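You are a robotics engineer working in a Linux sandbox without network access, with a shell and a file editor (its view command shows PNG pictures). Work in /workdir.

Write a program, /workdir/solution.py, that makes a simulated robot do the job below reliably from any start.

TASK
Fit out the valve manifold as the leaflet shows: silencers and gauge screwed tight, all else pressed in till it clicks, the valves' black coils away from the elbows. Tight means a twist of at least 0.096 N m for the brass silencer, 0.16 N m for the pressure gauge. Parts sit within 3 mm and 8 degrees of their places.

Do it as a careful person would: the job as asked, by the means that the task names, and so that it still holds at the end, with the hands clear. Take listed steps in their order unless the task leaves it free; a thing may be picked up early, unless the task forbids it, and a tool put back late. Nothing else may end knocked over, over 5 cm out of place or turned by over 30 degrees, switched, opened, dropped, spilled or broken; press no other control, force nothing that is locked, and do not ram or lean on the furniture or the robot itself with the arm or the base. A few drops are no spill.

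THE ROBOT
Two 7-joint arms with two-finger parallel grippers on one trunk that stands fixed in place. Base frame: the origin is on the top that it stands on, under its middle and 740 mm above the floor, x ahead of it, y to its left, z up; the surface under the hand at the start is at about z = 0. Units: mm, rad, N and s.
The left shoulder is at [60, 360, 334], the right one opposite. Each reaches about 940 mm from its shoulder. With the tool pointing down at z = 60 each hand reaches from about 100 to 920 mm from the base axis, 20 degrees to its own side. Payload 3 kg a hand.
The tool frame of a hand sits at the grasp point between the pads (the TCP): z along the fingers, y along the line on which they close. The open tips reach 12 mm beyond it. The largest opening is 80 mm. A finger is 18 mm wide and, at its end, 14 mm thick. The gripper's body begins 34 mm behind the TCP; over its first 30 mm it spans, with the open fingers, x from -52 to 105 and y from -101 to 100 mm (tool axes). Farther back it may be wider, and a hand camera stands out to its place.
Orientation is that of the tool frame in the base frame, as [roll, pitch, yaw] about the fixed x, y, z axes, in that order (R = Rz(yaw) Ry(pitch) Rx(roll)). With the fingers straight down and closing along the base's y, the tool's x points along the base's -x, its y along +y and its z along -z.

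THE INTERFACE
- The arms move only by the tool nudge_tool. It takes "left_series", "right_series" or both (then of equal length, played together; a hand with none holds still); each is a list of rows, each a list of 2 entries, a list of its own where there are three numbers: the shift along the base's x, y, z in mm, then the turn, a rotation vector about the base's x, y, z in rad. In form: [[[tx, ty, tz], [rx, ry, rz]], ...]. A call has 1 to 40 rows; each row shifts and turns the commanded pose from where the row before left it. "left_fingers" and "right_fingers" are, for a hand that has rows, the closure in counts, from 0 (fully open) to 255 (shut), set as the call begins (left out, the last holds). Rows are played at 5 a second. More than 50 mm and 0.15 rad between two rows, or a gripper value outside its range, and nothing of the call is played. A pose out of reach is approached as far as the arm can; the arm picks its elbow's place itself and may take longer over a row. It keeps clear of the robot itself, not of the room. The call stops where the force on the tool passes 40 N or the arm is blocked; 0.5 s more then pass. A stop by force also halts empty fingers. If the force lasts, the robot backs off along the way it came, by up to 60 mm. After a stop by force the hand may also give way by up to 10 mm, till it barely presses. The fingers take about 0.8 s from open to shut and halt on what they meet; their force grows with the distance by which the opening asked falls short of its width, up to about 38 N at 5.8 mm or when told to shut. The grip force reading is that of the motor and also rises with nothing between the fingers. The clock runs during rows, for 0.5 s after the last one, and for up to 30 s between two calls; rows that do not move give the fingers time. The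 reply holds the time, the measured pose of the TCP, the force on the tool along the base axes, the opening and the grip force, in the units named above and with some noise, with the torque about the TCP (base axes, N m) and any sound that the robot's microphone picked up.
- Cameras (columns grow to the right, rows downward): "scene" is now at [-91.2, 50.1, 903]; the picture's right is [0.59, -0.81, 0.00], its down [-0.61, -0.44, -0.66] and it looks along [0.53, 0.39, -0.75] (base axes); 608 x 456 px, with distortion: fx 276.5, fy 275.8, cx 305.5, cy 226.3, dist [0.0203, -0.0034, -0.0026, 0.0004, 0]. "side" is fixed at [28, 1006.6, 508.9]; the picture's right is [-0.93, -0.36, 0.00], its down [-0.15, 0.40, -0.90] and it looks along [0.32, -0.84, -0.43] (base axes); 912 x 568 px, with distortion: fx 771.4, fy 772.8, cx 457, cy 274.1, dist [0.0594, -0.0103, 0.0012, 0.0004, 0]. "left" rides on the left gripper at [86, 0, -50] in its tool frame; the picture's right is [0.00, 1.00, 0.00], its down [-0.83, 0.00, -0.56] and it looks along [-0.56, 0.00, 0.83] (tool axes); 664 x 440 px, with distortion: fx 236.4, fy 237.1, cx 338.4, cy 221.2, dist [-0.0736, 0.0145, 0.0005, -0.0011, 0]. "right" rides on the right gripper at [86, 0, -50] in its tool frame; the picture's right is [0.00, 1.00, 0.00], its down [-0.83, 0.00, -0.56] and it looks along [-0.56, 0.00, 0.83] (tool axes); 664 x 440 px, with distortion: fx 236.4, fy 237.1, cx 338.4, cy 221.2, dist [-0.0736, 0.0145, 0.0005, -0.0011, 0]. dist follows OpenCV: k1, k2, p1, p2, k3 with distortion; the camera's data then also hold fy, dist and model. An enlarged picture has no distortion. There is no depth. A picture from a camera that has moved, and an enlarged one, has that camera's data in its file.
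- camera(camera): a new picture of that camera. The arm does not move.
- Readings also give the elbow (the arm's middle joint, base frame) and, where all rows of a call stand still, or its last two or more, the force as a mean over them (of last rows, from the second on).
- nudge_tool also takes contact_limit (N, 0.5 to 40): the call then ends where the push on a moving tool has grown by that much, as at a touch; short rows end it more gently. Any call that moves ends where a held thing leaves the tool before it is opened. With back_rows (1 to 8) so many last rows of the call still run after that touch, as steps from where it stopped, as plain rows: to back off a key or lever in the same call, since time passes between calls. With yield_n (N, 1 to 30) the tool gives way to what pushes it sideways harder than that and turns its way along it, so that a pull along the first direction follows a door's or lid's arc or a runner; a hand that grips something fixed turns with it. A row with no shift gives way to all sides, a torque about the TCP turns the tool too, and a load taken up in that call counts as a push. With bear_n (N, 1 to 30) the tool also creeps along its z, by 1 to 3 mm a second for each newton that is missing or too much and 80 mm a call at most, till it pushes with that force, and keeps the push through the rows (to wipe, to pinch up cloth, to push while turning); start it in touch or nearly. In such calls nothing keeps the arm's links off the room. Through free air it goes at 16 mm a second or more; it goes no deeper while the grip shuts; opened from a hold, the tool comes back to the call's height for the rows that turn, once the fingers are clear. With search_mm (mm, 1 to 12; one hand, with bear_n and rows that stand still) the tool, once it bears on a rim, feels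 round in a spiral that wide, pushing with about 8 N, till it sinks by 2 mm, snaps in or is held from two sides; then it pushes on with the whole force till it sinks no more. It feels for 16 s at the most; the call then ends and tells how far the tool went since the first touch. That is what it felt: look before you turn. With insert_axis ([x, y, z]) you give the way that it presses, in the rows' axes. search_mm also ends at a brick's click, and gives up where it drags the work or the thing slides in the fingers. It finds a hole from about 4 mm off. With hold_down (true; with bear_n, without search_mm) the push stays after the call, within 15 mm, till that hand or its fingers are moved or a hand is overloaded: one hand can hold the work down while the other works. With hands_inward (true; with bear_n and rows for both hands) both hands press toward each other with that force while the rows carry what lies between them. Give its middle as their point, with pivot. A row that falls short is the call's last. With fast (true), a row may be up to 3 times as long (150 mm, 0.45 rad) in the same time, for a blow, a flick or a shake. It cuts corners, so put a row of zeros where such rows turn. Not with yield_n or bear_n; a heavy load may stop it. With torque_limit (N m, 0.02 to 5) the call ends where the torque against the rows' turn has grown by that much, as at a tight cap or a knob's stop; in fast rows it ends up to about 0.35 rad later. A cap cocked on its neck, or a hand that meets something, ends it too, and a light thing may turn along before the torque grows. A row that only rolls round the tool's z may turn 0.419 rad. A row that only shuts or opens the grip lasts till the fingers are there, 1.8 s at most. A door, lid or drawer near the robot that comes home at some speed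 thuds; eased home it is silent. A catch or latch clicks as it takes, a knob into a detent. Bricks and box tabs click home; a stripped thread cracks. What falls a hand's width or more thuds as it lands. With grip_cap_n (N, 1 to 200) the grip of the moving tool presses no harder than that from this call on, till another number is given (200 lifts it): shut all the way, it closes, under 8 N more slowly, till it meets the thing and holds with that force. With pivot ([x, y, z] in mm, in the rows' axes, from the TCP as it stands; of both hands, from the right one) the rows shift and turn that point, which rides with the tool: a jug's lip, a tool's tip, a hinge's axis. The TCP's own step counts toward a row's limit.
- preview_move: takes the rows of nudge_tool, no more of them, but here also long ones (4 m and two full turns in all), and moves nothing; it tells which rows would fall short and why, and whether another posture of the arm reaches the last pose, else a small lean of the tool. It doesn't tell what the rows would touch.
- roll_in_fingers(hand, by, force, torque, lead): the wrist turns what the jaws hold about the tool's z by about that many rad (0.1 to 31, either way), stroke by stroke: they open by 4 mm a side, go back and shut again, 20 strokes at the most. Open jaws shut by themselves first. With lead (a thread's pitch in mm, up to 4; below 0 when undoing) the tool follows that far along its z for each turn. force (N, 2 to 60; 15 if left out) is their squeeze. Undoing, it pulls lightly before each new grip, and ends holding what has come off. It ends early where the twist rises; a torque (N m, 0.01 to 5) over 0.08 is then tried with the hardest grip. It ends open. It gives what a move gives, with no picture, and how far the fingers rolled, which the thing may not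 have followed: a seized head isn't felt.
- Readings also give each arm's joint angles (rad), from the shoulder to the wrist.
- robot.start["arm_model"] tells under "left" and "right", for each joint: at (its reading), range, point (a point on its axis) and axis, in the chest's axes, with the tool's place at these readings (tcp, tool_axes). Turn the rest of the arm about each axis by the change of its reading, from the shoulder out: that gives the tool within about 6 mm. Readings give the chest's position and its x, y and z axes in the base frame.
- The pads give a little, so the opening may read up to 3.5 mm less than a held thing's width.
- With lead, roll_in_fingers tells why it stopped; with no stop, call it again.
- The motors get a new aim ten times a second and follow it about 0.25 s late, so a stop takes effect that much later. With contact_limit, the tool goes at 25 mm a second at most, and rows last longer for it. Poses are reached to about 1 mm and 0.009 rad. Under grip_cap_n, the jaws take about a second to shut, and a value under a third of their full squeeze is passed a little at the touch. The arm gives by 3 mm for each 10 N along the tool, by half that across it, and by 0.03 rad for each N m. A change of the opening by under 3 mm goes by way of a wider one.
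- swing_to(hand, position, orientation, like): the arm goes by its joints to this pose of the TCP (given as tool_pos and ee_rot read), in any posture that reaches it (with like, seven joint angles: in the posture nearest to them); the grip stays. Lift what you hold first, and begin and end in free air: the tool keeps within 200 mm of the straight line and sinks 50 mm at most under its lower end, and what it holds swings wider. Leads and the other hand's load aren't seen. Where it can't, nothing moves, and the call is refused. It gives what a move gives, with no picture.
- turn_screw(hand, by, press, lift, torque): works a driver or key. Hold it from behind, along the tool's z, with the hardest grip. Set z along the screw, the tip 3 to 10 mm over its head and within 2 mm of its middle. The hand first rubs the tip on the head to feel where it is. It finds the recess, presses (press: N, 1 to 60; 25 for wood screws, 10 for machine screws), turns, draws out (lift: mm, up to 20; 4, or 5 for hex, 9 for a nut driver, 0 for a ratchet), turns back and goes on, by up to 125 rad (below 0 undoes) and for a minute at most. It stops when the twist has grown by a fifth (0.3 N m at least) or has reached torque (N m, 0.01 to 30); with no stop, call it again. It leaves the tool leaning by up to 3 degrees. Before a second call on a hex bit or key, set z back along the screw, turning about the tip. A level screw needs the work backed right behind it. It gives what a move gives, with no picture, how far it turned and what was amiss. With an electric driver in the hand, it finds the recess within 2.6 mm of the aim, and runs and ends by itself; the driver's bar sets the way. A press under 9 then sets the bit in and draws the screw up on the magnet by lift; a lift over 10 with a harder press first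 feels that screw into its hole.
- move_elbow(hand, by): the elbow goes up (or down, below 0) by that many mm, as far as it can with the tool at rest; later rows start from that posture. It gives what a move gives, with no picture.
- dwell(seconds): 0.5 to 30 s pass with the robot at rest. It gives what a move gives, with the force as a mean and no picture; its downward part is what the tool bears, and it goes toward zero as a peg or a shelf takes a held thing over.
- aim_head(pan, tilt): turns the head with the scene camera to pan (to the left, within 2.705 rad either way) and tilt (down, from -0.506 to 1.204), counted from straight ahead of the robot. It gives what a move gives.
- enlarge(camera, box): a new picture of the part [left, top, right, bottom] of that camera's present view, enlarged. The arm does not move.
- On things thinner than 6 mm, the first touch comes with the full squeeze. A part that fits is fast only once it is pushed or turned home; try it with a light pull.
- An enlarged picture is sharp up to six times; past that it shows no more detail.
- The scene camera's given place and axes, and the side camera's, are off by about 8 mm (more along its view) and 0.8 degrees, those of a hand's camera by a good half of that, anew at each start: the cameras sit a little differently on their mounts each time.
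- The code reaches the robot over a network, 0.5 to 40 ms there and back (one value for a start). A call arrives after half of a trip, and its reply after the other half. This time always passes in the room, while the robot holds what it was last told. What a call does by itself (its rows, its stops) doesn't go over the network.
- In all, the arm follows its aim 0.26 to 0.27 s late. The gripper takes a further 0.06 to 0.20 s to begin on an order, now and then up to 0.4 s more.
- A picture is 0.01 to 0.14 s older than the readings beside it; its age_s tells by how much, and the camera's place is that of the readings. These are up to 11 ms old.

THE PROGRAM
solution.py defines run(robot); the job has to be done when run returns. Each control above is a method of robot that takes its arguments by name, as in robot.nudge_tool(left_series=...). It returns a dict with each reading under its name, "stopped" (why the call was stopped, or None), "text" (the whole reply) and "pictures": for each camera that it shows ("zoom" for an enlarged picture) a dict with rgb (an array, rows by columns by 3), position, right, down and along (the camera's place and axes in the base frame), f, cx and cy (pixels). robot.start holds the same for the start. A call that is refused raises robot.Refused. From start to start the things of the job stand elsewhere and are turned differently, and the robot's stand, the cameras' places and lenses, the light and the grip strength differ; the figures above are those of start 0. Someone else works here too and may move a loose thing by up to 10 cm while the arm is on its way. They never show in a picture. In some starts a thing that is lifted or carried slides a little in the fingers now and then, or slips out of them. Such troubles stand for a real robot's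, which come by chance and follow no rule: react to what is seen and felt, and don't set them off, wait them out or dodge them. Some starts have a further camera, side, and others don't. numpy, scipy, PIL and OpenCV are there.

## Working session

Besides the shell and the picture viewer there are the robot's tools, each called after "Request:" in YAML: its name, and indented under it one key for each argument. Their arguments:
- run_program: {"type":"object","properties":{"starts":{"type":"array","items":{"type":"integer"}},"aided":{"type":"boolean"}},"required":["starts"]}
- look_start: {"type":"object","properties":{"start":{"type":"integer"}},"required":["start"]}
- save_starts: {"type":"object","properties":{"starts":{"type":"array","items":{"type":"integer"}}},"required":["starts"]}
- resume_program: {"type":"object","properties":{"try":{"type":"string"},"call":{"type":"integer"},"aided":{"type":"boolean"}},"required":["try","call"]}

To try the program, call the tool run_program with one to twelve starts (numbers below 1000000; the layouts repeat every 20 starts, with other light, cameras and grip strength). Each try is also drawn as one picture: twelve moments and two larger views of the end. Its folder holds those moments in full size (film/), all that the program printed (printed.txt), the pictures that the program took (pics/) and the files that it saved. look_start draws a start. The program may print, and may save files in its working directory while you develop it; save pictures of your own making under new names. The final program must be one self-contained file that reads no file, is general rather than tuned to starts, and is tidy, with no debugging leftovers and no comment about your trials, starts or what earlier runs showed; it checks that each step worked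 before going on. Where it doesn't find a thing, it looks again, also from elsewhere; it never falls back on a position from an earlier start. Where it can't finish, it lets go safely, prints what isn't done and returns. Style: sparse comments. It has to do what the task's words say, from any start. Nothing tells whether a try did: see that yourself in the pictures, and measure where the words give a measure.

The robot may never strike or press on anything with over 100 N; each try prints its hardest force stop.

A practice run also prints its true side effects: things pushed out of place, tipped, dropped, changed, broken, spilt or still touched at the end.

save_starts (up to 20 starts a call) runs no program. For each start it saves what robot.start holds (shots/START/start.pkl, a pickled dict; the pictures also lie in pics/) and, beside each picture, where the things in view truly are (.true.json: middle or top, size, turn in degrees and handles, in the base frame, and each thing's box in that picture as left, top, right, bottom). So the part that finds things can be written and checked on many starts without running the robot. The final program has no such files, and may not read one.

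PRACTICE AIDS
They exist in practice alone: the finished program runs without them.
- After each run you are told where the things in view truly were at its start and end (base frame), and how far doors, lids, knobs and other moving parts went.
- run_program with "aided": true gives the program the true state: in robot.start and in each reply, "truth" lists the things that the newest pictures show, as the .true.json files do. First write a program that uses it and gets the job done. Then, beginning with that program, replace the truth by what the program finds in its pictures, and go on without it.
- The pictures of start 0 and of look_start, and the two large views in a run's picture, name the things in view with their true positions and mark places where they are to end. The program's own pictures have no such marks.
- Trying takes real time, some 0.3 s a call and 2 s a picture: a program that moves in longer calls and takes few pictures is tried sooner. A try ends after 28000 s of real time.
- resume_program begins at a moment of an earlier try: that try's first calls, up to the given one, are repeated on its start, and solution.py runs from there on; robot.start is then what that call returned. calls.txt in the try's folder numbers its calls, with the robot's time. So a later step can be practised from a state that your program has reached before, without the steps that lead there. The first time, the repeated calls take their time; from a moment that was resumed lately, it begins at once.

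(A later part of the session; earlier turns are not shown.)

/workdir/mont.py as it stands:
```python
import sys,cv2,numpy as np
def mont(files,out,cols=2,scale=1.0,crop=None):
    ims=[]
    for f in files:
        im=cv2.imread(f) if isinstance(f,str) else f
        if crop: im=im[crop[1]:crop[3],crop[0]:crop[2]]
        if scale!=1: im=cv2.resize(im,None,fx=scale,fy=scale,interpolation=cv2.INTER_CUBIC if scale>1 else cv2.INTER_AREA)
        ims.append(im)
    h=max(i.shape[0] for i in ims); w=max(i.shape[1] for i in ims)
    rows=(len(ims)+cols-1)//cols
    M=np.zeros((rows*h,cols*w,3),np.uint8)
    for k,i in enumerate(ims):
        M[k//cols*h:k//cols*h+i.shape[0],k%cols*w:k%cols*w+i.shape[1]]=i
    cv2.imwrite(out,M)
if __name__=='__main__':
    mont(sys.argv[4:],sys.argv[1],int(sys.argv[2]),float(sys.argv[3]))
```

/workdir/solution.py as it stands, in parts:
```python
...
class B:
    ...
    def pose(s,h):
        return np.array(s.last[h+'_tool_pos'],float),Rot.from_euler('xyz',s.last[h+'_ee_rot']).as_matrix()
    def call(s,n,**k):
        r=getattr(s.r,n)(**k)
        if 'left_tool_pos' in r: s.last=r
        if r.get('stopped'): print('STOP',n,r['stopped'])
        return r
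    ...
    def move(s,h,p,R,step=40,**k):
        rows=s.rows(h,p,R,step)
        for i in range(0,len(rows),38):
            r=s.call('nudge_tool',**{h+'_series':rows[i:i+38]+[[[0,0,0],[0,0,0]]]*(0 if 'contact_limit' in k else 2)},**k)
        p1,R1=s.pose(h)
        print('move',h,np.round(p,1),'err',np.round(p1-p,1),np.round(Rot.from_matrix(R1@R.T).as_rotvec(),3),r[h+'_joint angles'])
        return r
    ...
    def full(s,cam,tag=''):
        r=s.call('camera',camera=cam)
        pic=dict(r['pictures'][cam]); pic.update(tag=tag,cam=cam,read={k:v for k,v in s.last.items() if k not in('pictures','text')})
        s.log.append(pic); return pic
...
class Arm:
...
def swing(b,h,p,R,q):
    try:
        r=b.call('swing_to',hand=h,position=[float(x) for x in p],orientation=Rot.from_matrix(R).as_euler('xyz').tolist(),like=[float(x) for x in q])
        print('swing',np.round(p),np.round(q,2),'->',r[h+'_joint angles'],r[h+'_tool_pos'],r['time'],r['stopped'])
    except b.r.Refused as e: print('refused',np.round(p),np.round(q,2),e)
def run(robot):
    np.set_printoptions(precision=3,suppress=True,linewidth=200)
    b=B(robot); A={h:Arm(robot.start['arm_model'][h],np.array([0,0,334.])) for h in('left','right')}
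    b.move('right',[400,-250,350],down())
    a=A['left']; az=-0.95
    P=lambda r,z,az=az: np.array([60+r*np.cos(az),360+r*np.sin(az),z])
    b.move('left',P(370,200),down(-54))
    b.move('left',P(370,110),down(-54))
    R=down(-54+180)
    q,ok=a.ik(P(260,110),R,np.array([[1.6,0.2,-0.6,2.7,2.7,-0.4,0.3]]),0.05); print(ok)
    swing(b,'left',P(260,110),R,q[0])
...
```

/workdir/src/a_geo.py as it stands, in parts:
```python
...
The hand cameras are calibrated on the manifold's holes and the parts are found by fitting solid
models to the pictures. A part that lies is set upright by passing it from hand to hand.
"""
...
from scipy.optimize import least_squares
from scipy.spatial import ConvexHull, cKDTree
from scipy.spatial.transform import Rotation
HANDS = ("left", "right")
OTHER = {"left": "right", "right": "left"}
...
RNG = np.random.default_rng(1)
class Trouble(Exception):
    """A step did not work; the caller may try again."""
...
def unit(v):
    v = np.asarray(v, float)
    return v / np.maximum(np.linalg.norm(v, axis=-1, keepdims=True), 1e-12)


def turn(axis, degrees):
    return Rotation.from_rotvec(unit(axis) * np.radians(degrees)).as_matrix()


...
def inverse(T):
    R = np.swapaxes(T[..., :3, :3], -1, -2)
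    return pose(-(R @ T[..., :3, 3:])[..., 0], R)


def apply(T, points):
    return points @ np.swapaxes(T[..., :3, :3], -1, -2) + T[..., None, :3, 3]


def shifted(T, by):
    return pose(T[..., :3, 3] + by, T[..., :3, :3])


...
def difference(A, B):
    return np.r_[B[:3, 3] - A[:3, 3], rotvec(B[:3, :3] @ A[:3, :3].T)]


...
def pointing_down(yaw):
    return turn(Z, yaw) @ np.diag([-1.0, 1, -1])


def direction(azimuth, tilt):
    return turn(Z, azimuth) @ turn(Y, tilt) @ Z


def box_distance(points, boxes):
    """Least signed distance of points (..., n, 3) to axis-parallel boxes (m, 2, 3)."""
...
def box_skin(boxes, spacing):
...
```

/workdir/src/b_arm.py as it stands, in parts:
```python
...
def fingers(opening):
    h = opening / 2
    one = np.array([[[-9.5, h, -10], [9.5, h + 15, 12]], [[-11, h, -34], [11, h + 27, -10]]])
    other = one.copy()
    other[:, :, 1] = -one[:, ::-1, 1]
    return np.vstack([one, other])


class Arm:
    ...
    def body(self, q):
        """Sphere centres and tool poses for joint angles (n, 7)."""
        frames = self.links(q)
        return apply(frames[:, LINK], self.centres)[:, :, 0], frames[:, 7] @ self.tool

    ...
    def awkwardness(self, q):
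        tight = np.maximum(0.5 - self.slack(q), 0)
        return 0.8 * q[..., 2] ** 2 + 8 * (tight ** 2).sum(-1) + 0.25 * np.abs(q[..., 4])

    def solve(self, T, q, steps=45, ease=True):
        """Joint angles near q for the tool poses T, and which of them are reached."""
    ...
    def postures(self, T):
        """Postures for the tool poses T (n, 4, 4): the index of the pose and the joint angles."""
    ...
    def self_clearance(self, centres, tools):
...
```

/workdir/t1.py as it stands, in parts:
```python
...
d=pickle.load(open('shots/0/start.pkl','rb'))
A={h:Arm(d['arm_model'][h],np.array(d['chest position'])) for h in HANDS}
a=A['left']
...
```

```bash
cd /workdir; cat > src/c_rig.py <<'E'

class View:
    """An enlarged picture of a hand camera."""

    def __init__(self, picture, hand, tool, opening, mounts):
        self.rgb, self.hand, self.tool, self.opening = picture["rgb"], hand, tool, opening
        axes = np.array([picture["right"], picture["down"], picture["along"]]).T
        self.given = pose(picture["position"], Rotation.from_matrix(axes).as_matrix())
        self.f, self.centre = picture["f"], np.array([picture["cx"], picture["cy"]])
        self.size = np.array(self.rgb.shape[1::-1])
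        self.mounts = mounts

    @property
    def pose(self):
        return self.given @ self.mounts[self.hand]

    def project(self, points, T=None):
        T = self.pose if T is None else T
        local = (points - T[:3, 3]) @ T[:3, :3]
        return local[..., :2] / np.maximum(local[..., 2:], 1) * self.f + self.centre

    def rays(self, pixels, T=None):
        T = self.pose if T is None else T
        flat = (pixels - self.centre) / self.f
        return flat @ T[:3, :2].T + T[:3, 2]

    def on_plane(self, pixels, z, T=None):
        T = self.pose if T is None else T
        rays = self.rays(pixels, T)
        return T[:3, 3] + rays * (z - T[2, 3]) / np.minimum(rays[..., 2:], -1e-3)

    def shows(self, pixels, border=0):
        return ((pixels >= border) & (pixels <= self.size - 1 - border)).all(-1)


class Rig:
    """The robot with its readings, its pictures and its ways round what stands on the bench."""

    MAST = np.linspace([20, 0, 0], [-100, 0, 900], 12)
    SIDE_LIMIT = -505

    def __init__(self, robot):
        self.robot, self.state = robot, robot.start
        chest = np.array(robot.start["chest position"])
        self.arms = {h: Arm(robot.start["arm_model"][h], chest) for h in HANDS}
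        self.mounts = {h: np.eye(4) for h in HANDS}
        self.loads = {h: np.zeros((0, 3)) for h in HANDS}
        self.obstacles = None

    def call(self, name, **arguments):
        try:
            reply = getattr(self.robot, name)(**arguments)
        except self.robot.Refused as refusal:
            raise Trouble(f"{name} was refused: {refusal}") from refusal
        if "left_tool_pos" in reply:
            self.state = reply
        return reply

    def tool(self, hand):
        return pose(self.state[hand + "_tool_pos"],
                    Rotation.from_euler("xyz", self.state[hand + "_ee_rot"]).as_matrix())

    def joints(self, hand):
        return np.array(self.state[hand + "_joint angles"])

    def opening(self, hand):
        return self.state[hand + "_opening"]

    def force(self, hand):
        return np.array(self.state[hand + "_contact_force"])

    # ---- room for the arms

    def clearance(self, hand, q, other_q=None, hands_meet=False):
        """Free millimetres round the arm, beyond the margins, for each of the postures q."""
        arm = self.arms[hand]
        centres, tools = arm.body(q)
        skin = np.vstack([PALM_SKIN, box_skin(fingers(self.opening(hand)), 25), self.loads[hand]])
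        points = apply(tools, skin)
        moving = LINK >= 2
        balls, radii = centres[:, moving], RADIUS[moving]
        gaps = [arm.self_clearance(centres, tools) - 26,
                points[..., 2].min(1) - 12,
                (balls[..., 2] - radii).min(1) - 30,
                (balls[..., 1] - radii).min(1) - self.SIDE_LIMIT,
                self.obstacles.query(points, distance_upper_bound=60)[0].min(1) - 12,
                (self.obstacles.query(balls, distance_upper_bound=150)[0] - radii).min(1) - 15]
        other_q = self.joints(OTHER[hand]) if other_q is None else other_q
        others, other_tool = (a[0] for a in self.arms[OTHER[hand]].body(other_q[None]))
        others, other_radii = np.vstack([others, self.MAST]), np.r_[RADIUS, np.full(len(self.MAST), 70)]
        gaps.append((np.linalg.norm(balls[:, :, None] - others, axis=3)
                     - radii[:, None] - other_radii).min((1, 2)) - 15)
        gaps.append((np.linalg.norm(points[:, ::3, None] - others, axis=3) - other_radii).min((1, 2)) - 20)
        boxes = np.vstack([PALM, fingers(self.opening(OTHER[hand])), [[[-35, -35, -20], [35, 35, 45]]]])
        local = inverse(other_tool)
        gaps.append((box_distance(apply(local, balls)[:, :, None], boxes) - radii).min(1) - 15)
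        if not hands_meet:
            gaps.append(box_distance(apply(local, points), boxes) - 15)
        return np.min(gaps, 0)

    def route(self, hand, goal):
        """Postures that lead to the goal through free air."""
        arm, start = self.arms[hand], self.joints(hand)
        ends = np.minimum(self.clearance(hand, np.array([start, goal])) - 2, 0)

        def passable(a, b):
            q = np.linspace(a, b, int(np.abs(b - a).max() / 0.035) + 3)
            away = np.abs(q[:, None] - [start, goal]).max(2)
            need = np.minimum(ends + 150 * away, 8).min(1)
            return all((self.clearance(hand, q[k::4]) >= need[k::4]).all() for k in (2, 0, 1, 3)
                       if len(q) > k)

        if passable(start, goal):
            return [goal]
        lifts = [(q, up * Z + out * unit((arm.tcp(q)[0, :3, 3] - arm.shoulder) * [1, 1, 0]))
                 for q in (start, goal) for up, out in ((40, 0), (100, 0), (200, 0), (20, 70), (80, 120))]
        q, _ = arm.solve(np.array([shifted(arm.tcp(q)[0], by) for q, by in lifts]),
                         np.array([q for q, _ in lifts]), 20, ease=False)
        nodes, known = np.vstack([start, goal, q[self.clearance(hand, q) > 5]]), {}
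        for spread in (0.2, 0.35, 0.5, 0.7):
            q = start + RNG.random((60, 1)) * (goal - start) + RNG.normal(0, spread, (60, 7))
            q[:, 1] -= RNG.random(60) * 0.4
            q = np.clip(q, arm.low + 0.22, arm.high - 0.22)
            nodes = np.vstack([nodes, q[self.clearance(hand, q) > 20][:25]])
            cost = np.linalg.norm(nodes[:, None] - nodes, axis=2) + 0.4
            for _ in range(60):
                for (i, j), free in known.items():
                    cost[i, j] = cost[j, i] = cost[i, j] if free else 0
                before = dijkstra(cost, indices=1, return_predecessors=True)[1]
                if before[0] < 0:
                    break
                path = [0]
                while path[-1] != 1:
                    path.append(before[path[-1]])
                for edge in zip(path, path[1:]):
                    if edge not in known:
                        known[edge] = passable(*nodes[list(edge)])
                    if not known[edge]:
                        break
                else:
                    return list(nodes[path[1:]])
        raise Trouble("no free way for the arm")

    def travel(self, hand, goal, T=None):
        """Brings the arm to the posture goal, whose tool pose is T."""
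        for q in self.route(hand, goal):
            aim = T if T is not None and np.allclose(q, goal) else self.arms[hand].tcp(q)[0]
            reply = self.call("swing_to", hand=hand, position=aim[:3, 3].tolist(), like=q.tolist(),
                              orientation=Rotation.from_matrix(aim[:3, :3]).as_euler("xyz").tolist())
            dev = self.joints(hand) - q  # DEV
            if np.abs(dev).max() > 0.15: print("  swing dev", hand, q.round(2), dev.round(2))  # DEV
            if reply["stopped"]:
                raise Trouble(reply["stopped"])

    def choose(self, hand, poses, costs=0, margin=5):
        """The handiest free posture for one of the tool poses: its index and joint angles."""
        arm = self.arms[hand]
        index, q = arm.postures(poses)
        if len(q):
            cost = (arm.awkwardness(q) + 0.35 * np.linalg.norm(q - self.joints(hand), axis=1)
                    + np.broadcast_to(costs, len(poses))[index])
            order = np.argsort(cost)
            for batch in np.array_split(order, len(order) // 24 + 1):
                free = batch[self.clearance(hand, q[batch]) > margin]
                if len(free):
                    return index[free[0]], q[free[0]]
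        raise Trouble("no free posture")

    # ---- short straight moves

    def nudge(self, hand, step, speed=30, rest=0, **options):
        """Shifts and turns the tool by step, at speed mm a row, and then rests for some rows."""
        step = np.r_[step, np.zeros(6 - len(step))]
        n = int(np.ceil(max(np.linalg.norm(step[:3]) / speed, np.linalg.norm(step[3:]) / 0.12, 1e-6)))
        n = min(n, 40 - rest)
        rows = [(step / n).reshape(2, 3).tolist()] * n + [[[0, 0, 0], [0, 0, 0]]] * rest
        return self.call("nudge_tool", **{hand + "_series": rows}, **options)

    # ---- pictures

    def picture(self, hand, point, width):
        """An enlarged picture that is about width mm wide round a point."""
        lens = self.robot.start["pictures"][hand]
        size = np.array(lens["rgb"].shape[1::-1])
        local = apply(inverse(self.tool(hand) @ CAMERA @ self.mounts[hand]), np.array([point], float))[0]
        flat = local[:2] / local[2]
        r2 = flat @ flat
        middle = flat * (1 + lens["dist"][0] * r2 + lens["dist"][1] * r2 ** 2) * lens["f"]
        half = size / 2 * np.clip(width * lens["f"] / local[2] / size[0], 1 / 6, 1)
        middle = np.clip(middle + [lens["cx"], lens["cy"]], half, size - half)
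        box = np.r_[middle - half, middle + half].round().astype(int).tolist()
        zoom = self.call("enlarge", camera=hand, box=box)["pictures"]["zoom"]
        return View(zoom, hand, self.tool(hand), self.opening(hand), self.mounts)

    def viewpoints(self, point, eyes):
        """Tool poses that put the camera at one of the eyes and see the point past the fingers."""
        turns = np.array([pointing_down(yaw) @ turn(Y, pitch) @ turn(X, roll)
                          for yaw in range(0, 360, 30) for pitch in (-25, 0, 25) for roll in (-25, 0, 25)])
        eyes, turns = np.repeat(eyes, len(turns), 0), np.tile(turns, (len(eyes), 1, 1))
        sight = ((point - eyes)[:, None] @ turns @ CAMERA[:3, :3])[:, 0]
        across, below = np.degrees(np.arctan2(sight[:, :2].T, sight[:, 2]))
        good = (np.abs(across) < 24) & (below > -24) & (below < 5)
        poses = pose(eyes - turns @ CAMERA[:3, 3], turns)
        return poses[good], (1.5 * (1 + turns[:, 2, 2]) + np.abs(across) / 60)[good]

    def look(self, hand, point, eyes, width):
        poses, costs = self.viewpoints(point, np.atleast_2d(eyes))
        if not len(poses):
            raise Trouble("no way to look there")
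        i, q = self.choose(hand, poses, costs, margin=12)
        self.travel(hand, q, poses[i])
        return self.picture(hand, point, width)

E
sed -i 's/^from scipy.spatial import ConvexHull, cKDTree/from scipy.sparse.csgraph import dijkstra\nfrom scipy.spatial import ConvexHull, cKDTree/' src/a_geo.py
cat > devlib.py <<'E'
import pickle,time,json
np.set_printoptions(precision=2,suppress=True,linewidth=200)
LOG=[]
def keep(v,tag,**k):
    d={a:b for a,b in v.__dict__.items() if a in('rgb','hand','tool','opening','given','f','centre','size')}
    d['rgb']=cv2.imencode('.png',d['rgb'])[1]; d.update(tag=tag,**k); LOG.append(d); return v
def save(): pickle.dump(LOG,open('log.pkl','wb'))
def rough_world(x0):
    y,t=np.meshgrid(np.arange(-600,700,10.),np.linspace(0,1,35))
    leaf=np.stack([x0+t*195,y,t*265],-1).reshape(-1,3)
    x,y=np.meshgrid(np.arange(100,620,10.),np.arange(-500,900,10.))
    y2,z=np.meshgrid(np.arange(-600,900,10.),np.arange(265,900,10.))
    return cKDTree(np.vstack([leaf,np.stack([x,y,65+0*x],-1).reshape(-1,3),np.stack([x0+220+0*z,y2,z],-1).reshape(-1,3)]))
def begin(rig):
    for h in HANDS:
        p=rig.tool(h)[:3,3]; rig.nudge(h,[0,0,360-p[2]]); 
    for h,p in(('right',[400,-250,380]),('left',[400,450,380])):
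        T=pose(p,pointing_down(0)); i,q=rig.choose(h,T[None]); rig.travel(h,q,T)
def park(rig,h):
    T=pose([400,-280 if h=='right' else 450,380],pointing_down(0)); i,q=rig.choose(h,T[None]); rig.travel(h,q,T)
E
cat > m4.py <<'E'
def run(robot):
    rig=Rig(robot); rig.obstacles=rough_world(470)
    truth=robot.start['truth']; t0=time.time()
    begin(rig)
    M=np.array([245,150,25.])
    def look(h,p,az,tilt,d,w,tag):
        try: keep(rig.look(h,np.array(p,float),np.array(p)+d*direction(az,tilt),w),tag); print(tag,round(time.time()-t0),end='; ')
        except Trouble as e: print('FAIL',tag,az,tilt,e)
    for h in HANDS:
        for az,tilt,d in((0,0,330),(180,12,270),(90,30,260),(270,30,260),(0,30,260),(-45,20,220)): look(h,M,az,tilt,d,330,'cal')
        if h=='right':
            for y in(-100,-30,40,100): look(h,M+[0,y,0],0,10,170,110,'hole')
        park(rig,h)
    for t in truth:
        n=t['name']; p=t['centre']
        if n.split()[-1] not in('valve','module','connector','plug','silencer','gauge') or n=='green valve' or p[1]==257: continue
        h='right' if p[1]<280 else 'left'
        if rig.tool(OTHER[h])[2,3]<370: park(rig,OTHER[h])
        for az,tilt in((0,5),(180,50),(-70,50),(70,50)): look(h,p,az,tilt,175,130,n)
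    for h in HANDS: park(rig,h)
    T=pose([400,150,300],pointing_down(0))
    R=pointing_down(90)@turn(Y,-55.8)
    if (R@CAMERA[:3,2])[2]<-0.1: R=pointing_down(90)@turn(Y,55.8)
    C=pose(np.array([400,-110,340])-R@CAMERA[:3,3],R); print(R@CAMERA[:3,2])
    i,q=rig.choose('right',C[None],margin=-30); rig.travel('right',q,C)
    for yaw in(0,90,180):
        T=pose([400,150,300],pointing_down(yaw)); i,q=rig.choose('left',T[None]); rig.travel('left',q,T)
        keep(rig.picture('right',[400,150,360],420),'hand',other=rig.tool('left'))
        if yaw==90: rig.nudge('left',[0,0,0],rest=6,left_fingers=200)
        keep(rig.picture('right',[400,150,310],130),'finger',other=rig.tool('left'))
    keep(rig.picture('left',[400,150,300],110),'own')
    for w in (0,255,200,128):
        rig.nudge('left',[0,0,0],rest=6,left_fingers=w); print(w,rig.opening('left'),rig.state['left_gripper_force'])
    save()
E
cat src/[abc]_*.py devlib.py m4.py > solution.py
```

```text
(no output)
```

Request:
run_program:
  starts: [2]
  aided: true

```text
start 2: the program crashed; ended at 209 s after 118 calls; force stops 0; side effects: none; picture: runs/006_start2/film.png
truly, at the start (base frame, mm): blue valve middle [373.0, 436.0, 27.0], turned 48.0 degrees; orange valve middle [308.0, 374.0, 27.0], turned -4.0 degrees; green valve middle [405.0, 301.0, 35.0], turned -90.0 degrees; blanking module middle [328.0, 169.0, 15.0], turned -105.0 degrees; elbow connector middle [291.0, -123.0, 19.0], turned 56.0 degrees; elbow connector middle [498.0, -115.0, 19.0], turned -13.0 degrees; elbow connector middle [337.0, 257.0, 7.0], turned 43.0 degrees; stop plug middle [317.0, 105.0, 7.0], turned -83.0 degrees; brass silencer middle [409.0, -122.0, 23.0], turned -94.0 degrees;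 brass silencer middle [346.0, -50.0, 9.0], turned 122.0 degrees; pressure gauge middle [313.0, 4.0, 21.0], turned -59.0 degrees; third main switch middle [571.0, 542.0, 8.0], turned to 90.0 degrees (shut 0.0, open 90.0); leaflet middle [572.0, 190.0, 133.0], turned -92.0 degrees; valve holder middle [405.0, 275.0, 10.0], turned -90.0 degrees; fitting holder middle [410.0, 34.0, 10.0], turned -90.0 degrees; output flange middle [410.0, -170.0, 7.0], turned -90.0 degrees
truly, at the end (base frame, mm): blue valve middle [373.0, 436.0, 27.0], turned 48.0 degrees; orange valve middle [308.0, 374.0, 27.0], turned -4.0 degrees; green valve middle [405.0, 301.0, 35.0], turned -90.0 degrees; blanking module middle [328.0, 169.0, 15.0], turned -105.0 degrees; elbow connector middle [291.0, -123.0, 19.0], turned 56.0 degrees; elbow connector middle [498.0, -115.0, 19.0], turned -13.0 degrees; elbow connector middle [337.0, 257.0, 7.0], turned 43.0 degrees; stop plug middle [317.0, 105.0, 7.0], turned -83.0 degrees; brass silencer middle [409.0, -122.0, 23.0], turned -94.0 degrees; brass silencer middle [346.0, -50.0, 9.0], turned 122.0 degrees; pressure gauge middle [313.0, 4.0, 21.0], turned -59.0 degrees; fitting holder middle [410.0, 34.0, 10.0], turned -90.0 degrees; leaflet middle [572.0, 190.0, 133.0], turned -92.0 degrees; output flange middle [410.0, -170.0, 7.0], turned -90.0 degrees; valve holder middle [405.0, 275.0, 10.0], turned -90.0 degrees; ball bearing middle [320.0, -185.0, 6.0], turned -90.0 degrees
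truly, parts that move: third main switch turns from 0 (shut) to 90 (open) degrees: 90 at the start, 90 to 90 on the way, 90 at the end
cal 13; cal 17; cal 22; cal 29; cal 34;   swing dev left [0.57 0.08 0.01 2.46 0.16 1.2  0.9 ] [-0.16  0.    0.16 -0.   -0.01  0.    0.01]
cal 38; cal 47; cal 51; cal 57; cal 65; cal 72; cal 78; hole 83; hole 86; hole 90; hole 93; blue valve 99; blue valve 105; blue valve 112; blue valve 115; orange valve 119; FAIL orange valve 180 50 no free posture
  swing dev left [ 0.18 -0.06  0.09  2.73 -0.63  0.93  1.91] [-0.17  0.    0.17 -0.    0.01 -0.   -0.  ]
orange valve 124;   swing dev left [-0.34 -0.03  0.    2.7   0.58  0.96 -1.94] [ 0.17 -0.   -0.17  0.   -0.01 -0.01  0.01]
orange valve 130; blanking module 137; blanking module 143; blanking module 152; blanking module 162; elbow connector 168; elbow connector 175; elbow connector 186; elbow connector 192; elbow connector 200; elbow connector 204; FAIL elbow connector -70 50 no free posture
FAIL elbow connector 70 50 no free posture
FAIL stop plug 0 5 no free posture
stop plug 214; stop plug 222; stop plug 232; brass silencer 242; brass silencer 250; brass silencer 261; brass silencer 265; FAIL brass silencer 0 5 no free posture
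brass silencer 273; brass silencer 279; brass silencer 284; pressure gauge 294; pressure gauge 303; pressure gauge 311; pressure gauge 317; [0. 1. 0.]
Traceback (most recent call last):
  File "solution.py", line 488, in run
    T=pose([400,150,300],pointing_down(yaw)); i,q=rig.choose('left',T[None]); rig.travel('left',q,T)
                                                  ~~~~~~~~~~^^^^^^^^^^^^^^^^
  File "solution.py", line 395, in choose
    raise Trouble("no free posture")
<run_path>.Trouble: no free posture
```

```bash
cd /workdir; cat > load.py <<'E'
import glob,json,cv2,pickle,sys,time
for f in sorted(glob.glob('/workdir/src/*.py')):
    exec(compile(open(f).read(),f,'exec'))
np.set_printoptions(precision=2,suppress=True,linewidth=200)
from mont import mont
MOUNTS={h:np.eye(4) for h in HANDS}
def from_pics(d,hands,mounts=MOUNTS):
    out=[]
    for f,h in zip(sorted(glob.glob(d+'/pics/*_zoom.png')),hands):
        p=json.load(open(f[:-3]+'json')); p['rgb']=cv2.imread(f)[...,::-1].copy()
        v=View(p,h,None,80,mounts); v.tool=v.given@inverse(CAMERA); out.append(v)
    return out
def from_log(d,mounts=MOUNTS):
    out=[]
    for e in pickle.load(open(d+'/log.pkl','rb')):
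        v=View.__new__(View); v.__dict__.update(e); v.rgb=cv2.imdecode(e['rgb'],1); v.mounts=mounts; out.append(v)
    return out
def bgr(v): return v.rgb[...,::-1].copy()
E
python3 - <<'E'
from load import *
V=from_pics('runs/006_start2',['left']*6+['right']*10+['left']*7+['right']*40); print(len(V))
mont([bgr(v)[70:370,150:520] for v in V[16:]],'v/a.png',5,1)
E
```

```text
47
```

View /workdir/v/a.png

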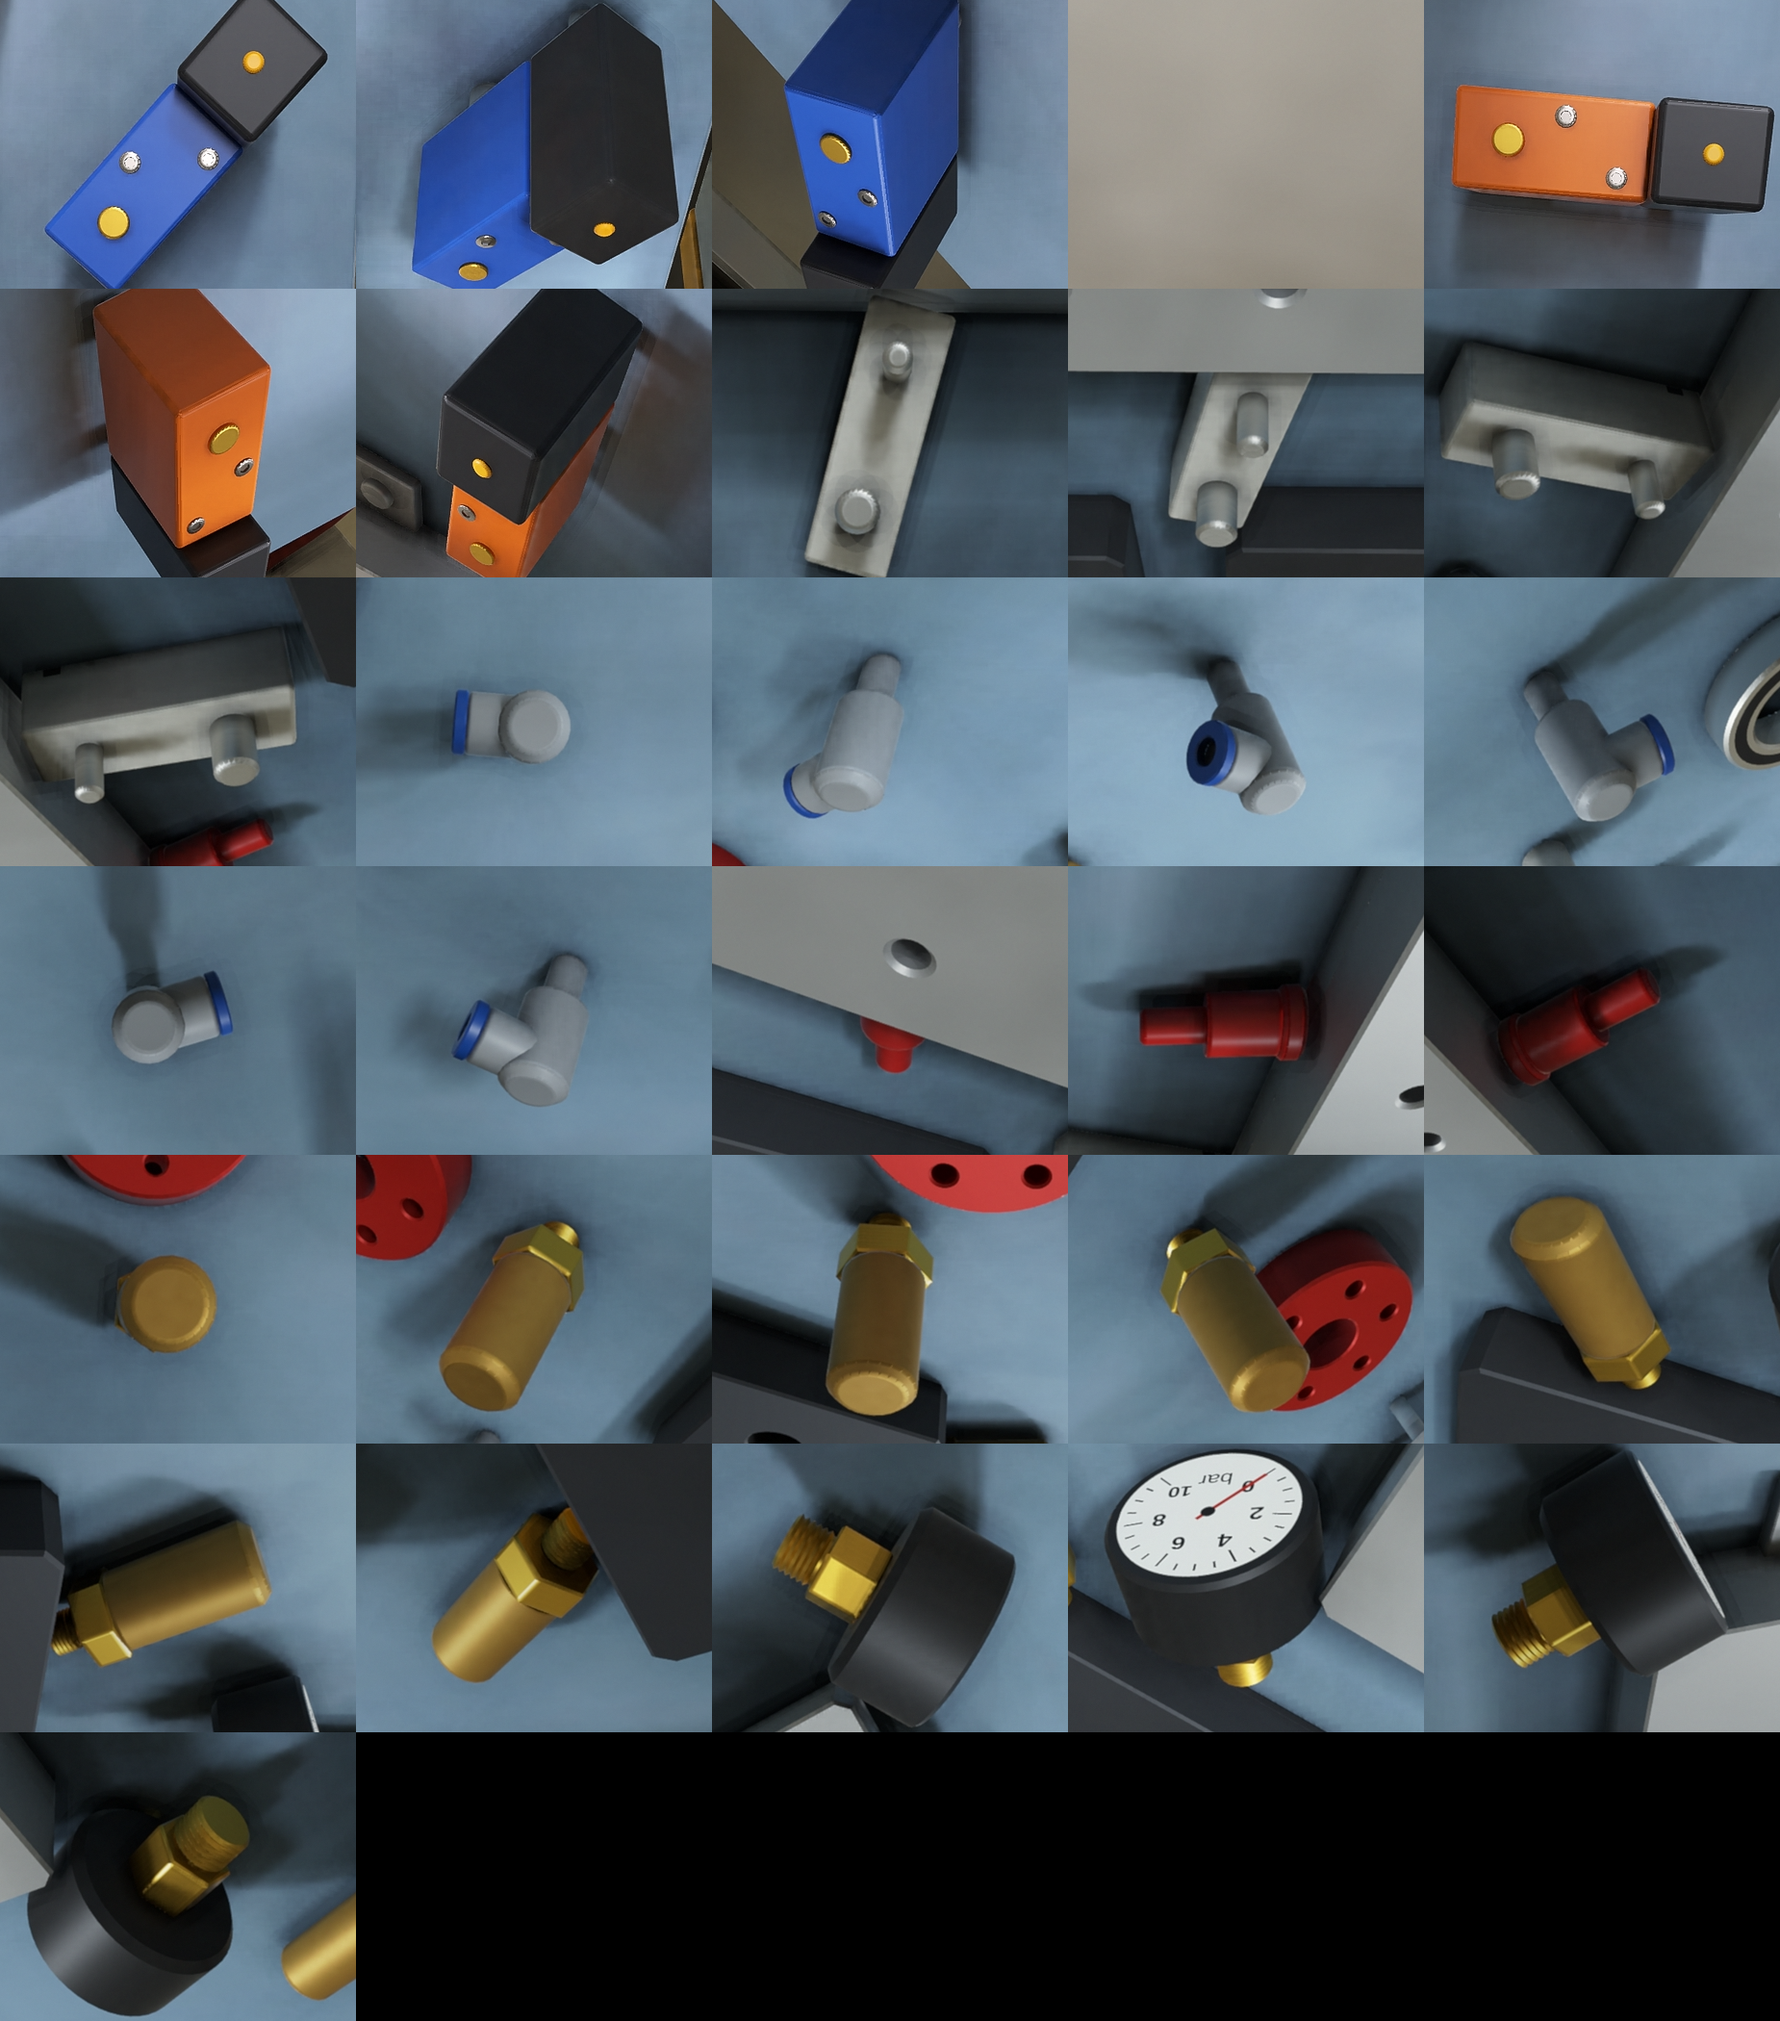

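```bash
cd /workdir; cat > raw.py <<'E'
import pickle,cv2,numpy as np
MAN={0:(295,300),1:(245,150),2:(245,150),3:(295,150),4:(245,150),5:(245,150),6:(295,200),7:(295,200),8:(245,250),9:(295,200),10:(245,150),11:(295,250),12:(245,350),13:(245,150),14:(295,150),15:(245,200),16:(245,150),17:(295,150),18:(245,150),19:(245,250)}
def start(s): return pickle.load(open(f'/workdir/shots/{s}/start.pkl','rb'))
def proj(P,X):
    v=(X-P['position'])@np.array([P['right'],P['down'],P['along']]).T
    x,y=v[...,0]/np.maximum(v[...,2],1),v[...,1]/np.maximum(v[...,2],1); r2=x*x+y*y; k1,k2,p1,p2,_=P['dist']
    k=1+k1*r2+k2*r2*r2
    return np.stack([P['cx']+P['f']*(x*k+2*p1*x*y+p2*(r2+2*x*x)),P['cy']+P['fy']*(y*k+p1*(r2+2*y*y)+2*p2*x*y)],-1)
E
python3 - <<'E'
from raw import *
from mont import mont
from scipy.optimize import least_squares
obs={2:(554,186),14:(709,200),0:(43,459),12:(70,444),8:(186,412),3:(206,474)}
P={s:start(s)['pictures']['side'] for s in obs}
r=least_squares(lambda x:np.concatenate([proj(P[s],x+[*MAN[s],0])-obs[s] for s in obs]),[200.,400,80]); print(r.x,r.fun.round())
ims=[]
for s,c in((12,'scene'),(0,'scene'),(9,'side'),(3,'scene')):
    P=start(s)['pictures'][c]; mx,my=MAN[s]
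    x,y=np.meshgrid(np.arange(600,-400,-2.),np.arange(600,-1100,-2.),indexing='ij')
    uv=proj(P,np.stack([x+mx,y+my,0*x],-1)).astype(np.float32)
    im=cv2.remap(P['rgb'][...,::-1].copy(),uv[...,0],uv[...,1],cv2.INTER_CUBIC)
    for k in range(-1000,601,100):
        cv2.line(im,((600-k)//2,0),((600-k)//2,500),(0,200,200),1); cv2.putText(im,str(k),((600-k)//2+2,12),0,.35,(0,255,255))
        cv2.line(im,(0,(600-k)//2),(850,(600-k)//2),(0,200,200),1); cv2.putText(im,str(k),(2,(600-k)//2-2),0,.35,(0,255,255))
    ims.append(im)
mont(ims,'v/a.png',2,1)
E
```

```text
[228.31839863 348.37489153 104.79970096] [ 2. -4.  3. -1.  2. -4. 13.  8. -6. -1. -5. -1.]
```

View /workdir/v/a.png

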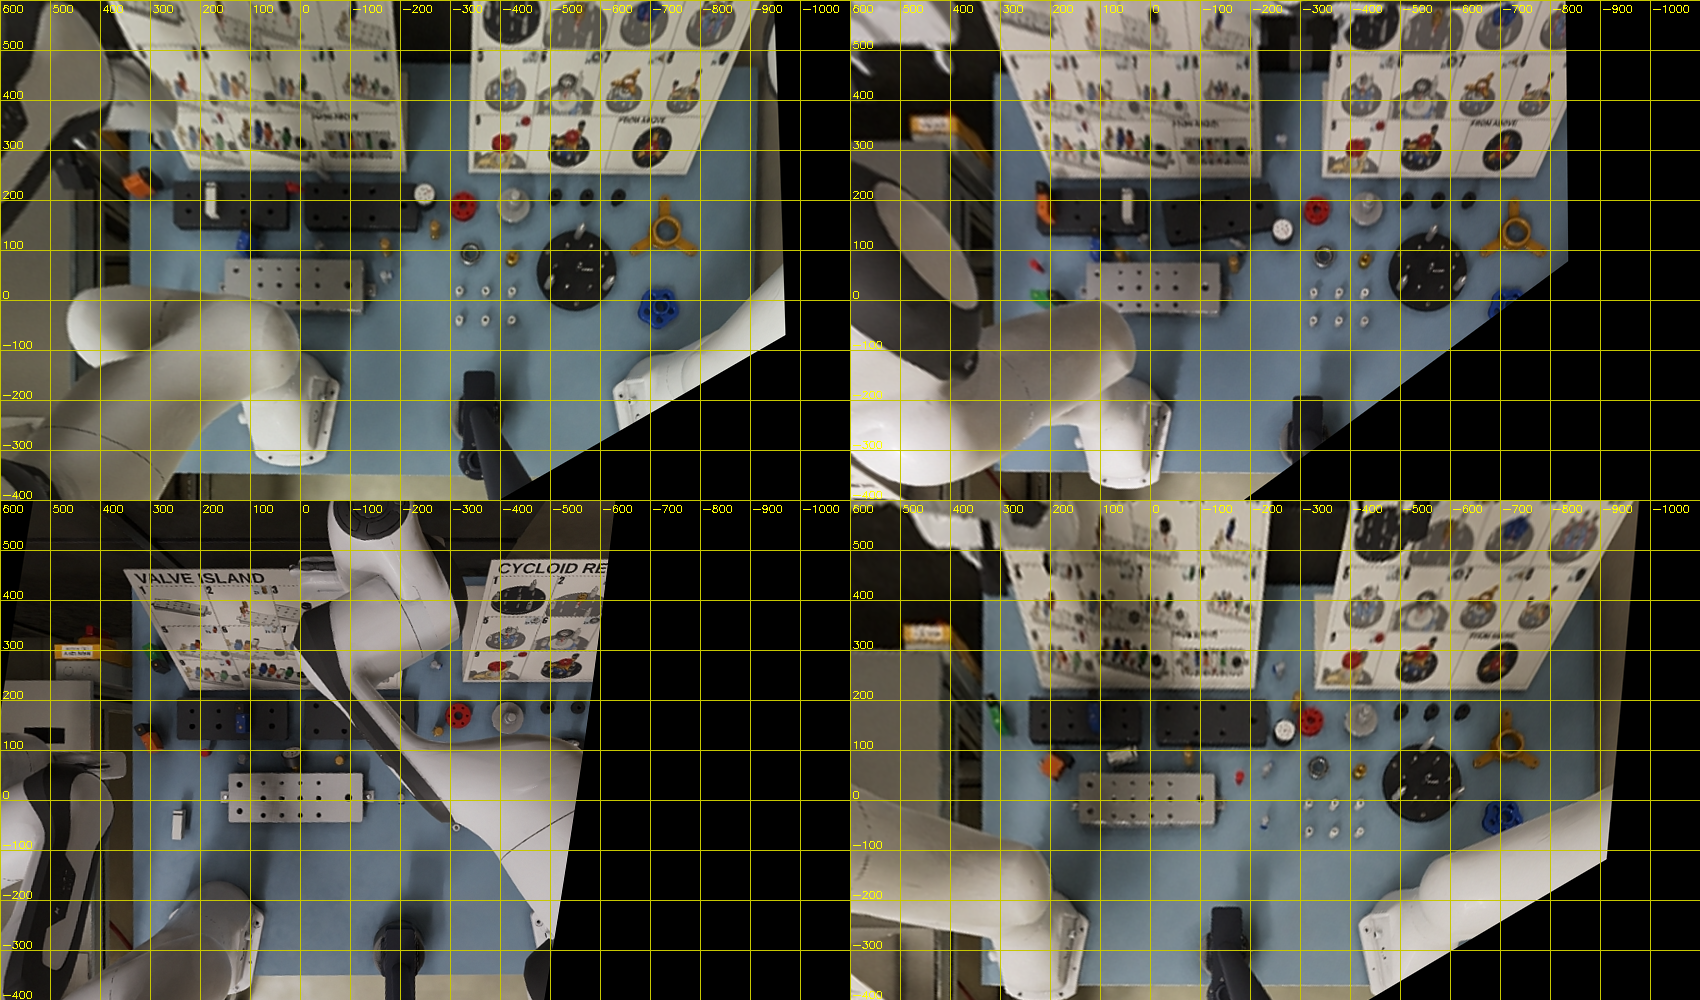

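```bash
cd /workdir
cat >> devlib.py <<'E'
MAN={0:(295,300),1:(245,150),2:(245,150),3:(295,150),4:(245,150),5:(245,150),6:(295,200),7:(295,200),8:(245,250),9:(295,200),10:(245,150),11:(295,250),12:(245,350),13:(245,150),14:(295,150),15:(245,200),16:(245,150),17:(295,150),18:(245,150),19:(245,250)}
LX=[435.0,413.6,496.3,536.5,512.0,454.5,359.7,451.1,441.6,377.6,543.1,457.5,326.3,523.1,515.4,413.7,330.0,530.8,534.2,435.5]
LY=[518,525.1,452.8,307.9,434.7,406.6,396.3,497.9,505.7,496.1,395.2,528.6,473,309.4,338.4,523.9,420.7,305.8,428,511.4]
def which(robot): return int(np.argmin(np.hypot(np.array(LX)-robot.start['left_tool_pos'][0],np.array(LY)-robot.start['left_tool_pos'][1])))
def rough2(M):
    t=rough_world(M[0]+225).data
    return cKDTree(np.vstack([t,box_skin([[[M[0]-400,M[1]+345,60],[M[0]+230,M[1]+700,110]]],10)]))
E
cat > m5.py <<'E'
def run(robot):
  try:
    rig=Rig(robot); s=which(robot); M=np.array([*MAN[s],26.]); rig.obstacles=rough2(M)
    truth=robot.start['truth']; t0=time.time(); print(time.ctime())
    begin(rig)
    def look(h,p,az,tilt,d,w,tag):
        try: keep(rig.look(h,np.array(p,float),np.array(p)+d*direction(az,tilt),w),tag); print(tag,round(time.time()-t0),round(time.process_time()),rig.state['time'],end='; ')
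        except Trouble as e: print('FAIL',tag,az,tilt,e)
    if s==3:
        for az,tilt,d in((0,0,330),(180,12,270),(90,30,260),(270,30,260),(0,30,260)): look('left',M,az,tilt,d,330,'cal')
        for az,tilt in((0,2),(-70,40),(70,40),(0,35)): look('left',[376,332,9],az,tilt,170,130,'valve')
        for az,tilt in((0,2),(-90,55),(-140,45),(-90,25)): look('left',M+[200,348,70],az,tilt,300,300,'edge')
        look('left',M+[-50,348,70],-60,50,300,400,'edge')
    else:
        for h in HANDS:
            for az,tilt,d in((0,0,330),(180,12,270),(90,30,260),(270,30,260),(0,30,260)): look(h,M,az,tilt,d,330,'cal')
            park(rig,h)
        R=pointing_down(90)@turn(Y,-55.8)
        if (R@CAMERA[:3,2])[2]<-0.1: R=pointing_down(90)@turn(Y,55.8)
        C=pose(np.array([400,-130,340])-R@CAMERA[:3,3],R); print(C)
        i,q=rig.choose('right',C[None],margin=-30); rig.travel('right',q,C)
        for yaw in(0,90,180):
            T=pose([400,180,300],pointing_down(yaw)); i,q=rig.choose('left',T[None],margin=-20); rig.travel('left',q,T)
            if yaw==180: rig.nudge('left',[0,0,0],rest=6,left_fingers=200)
            keep(rig.picture('right',[400,180,380],520),'hand',other=rig.tool('left'))
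            keep(rig.picture('right',[400,180,310],130),'finger',other=rig.tool('left'))
        keep(rig.picture('left',[400,180,300],110),'own')
        for w in (0,255,200,128):
            rig.nudge('left',[0,0,0],rest=6,left_fingers=w); print(w,rig.opening('left'),rig.state['left_gripper_force'])
        T=pose([380,230,200],pointing_down(10))
        for k in range(3):
            T=shifted(T,[13,-17,5]); i,q=rig.choose('left',T[None],margin=-50); rig.travel('left',q,T)
            for j in range(4):
                d=difference(rig.tool('left'),T); print(d[:3],np.degrees(d[3:])); rig.nudge('left',d,rest=1)
            print()
    print(time.ctime())
  finally: save()
E
cat src/[abc]_*.py devlib.py m5.py > solution.py
```

```text
(no output)
```

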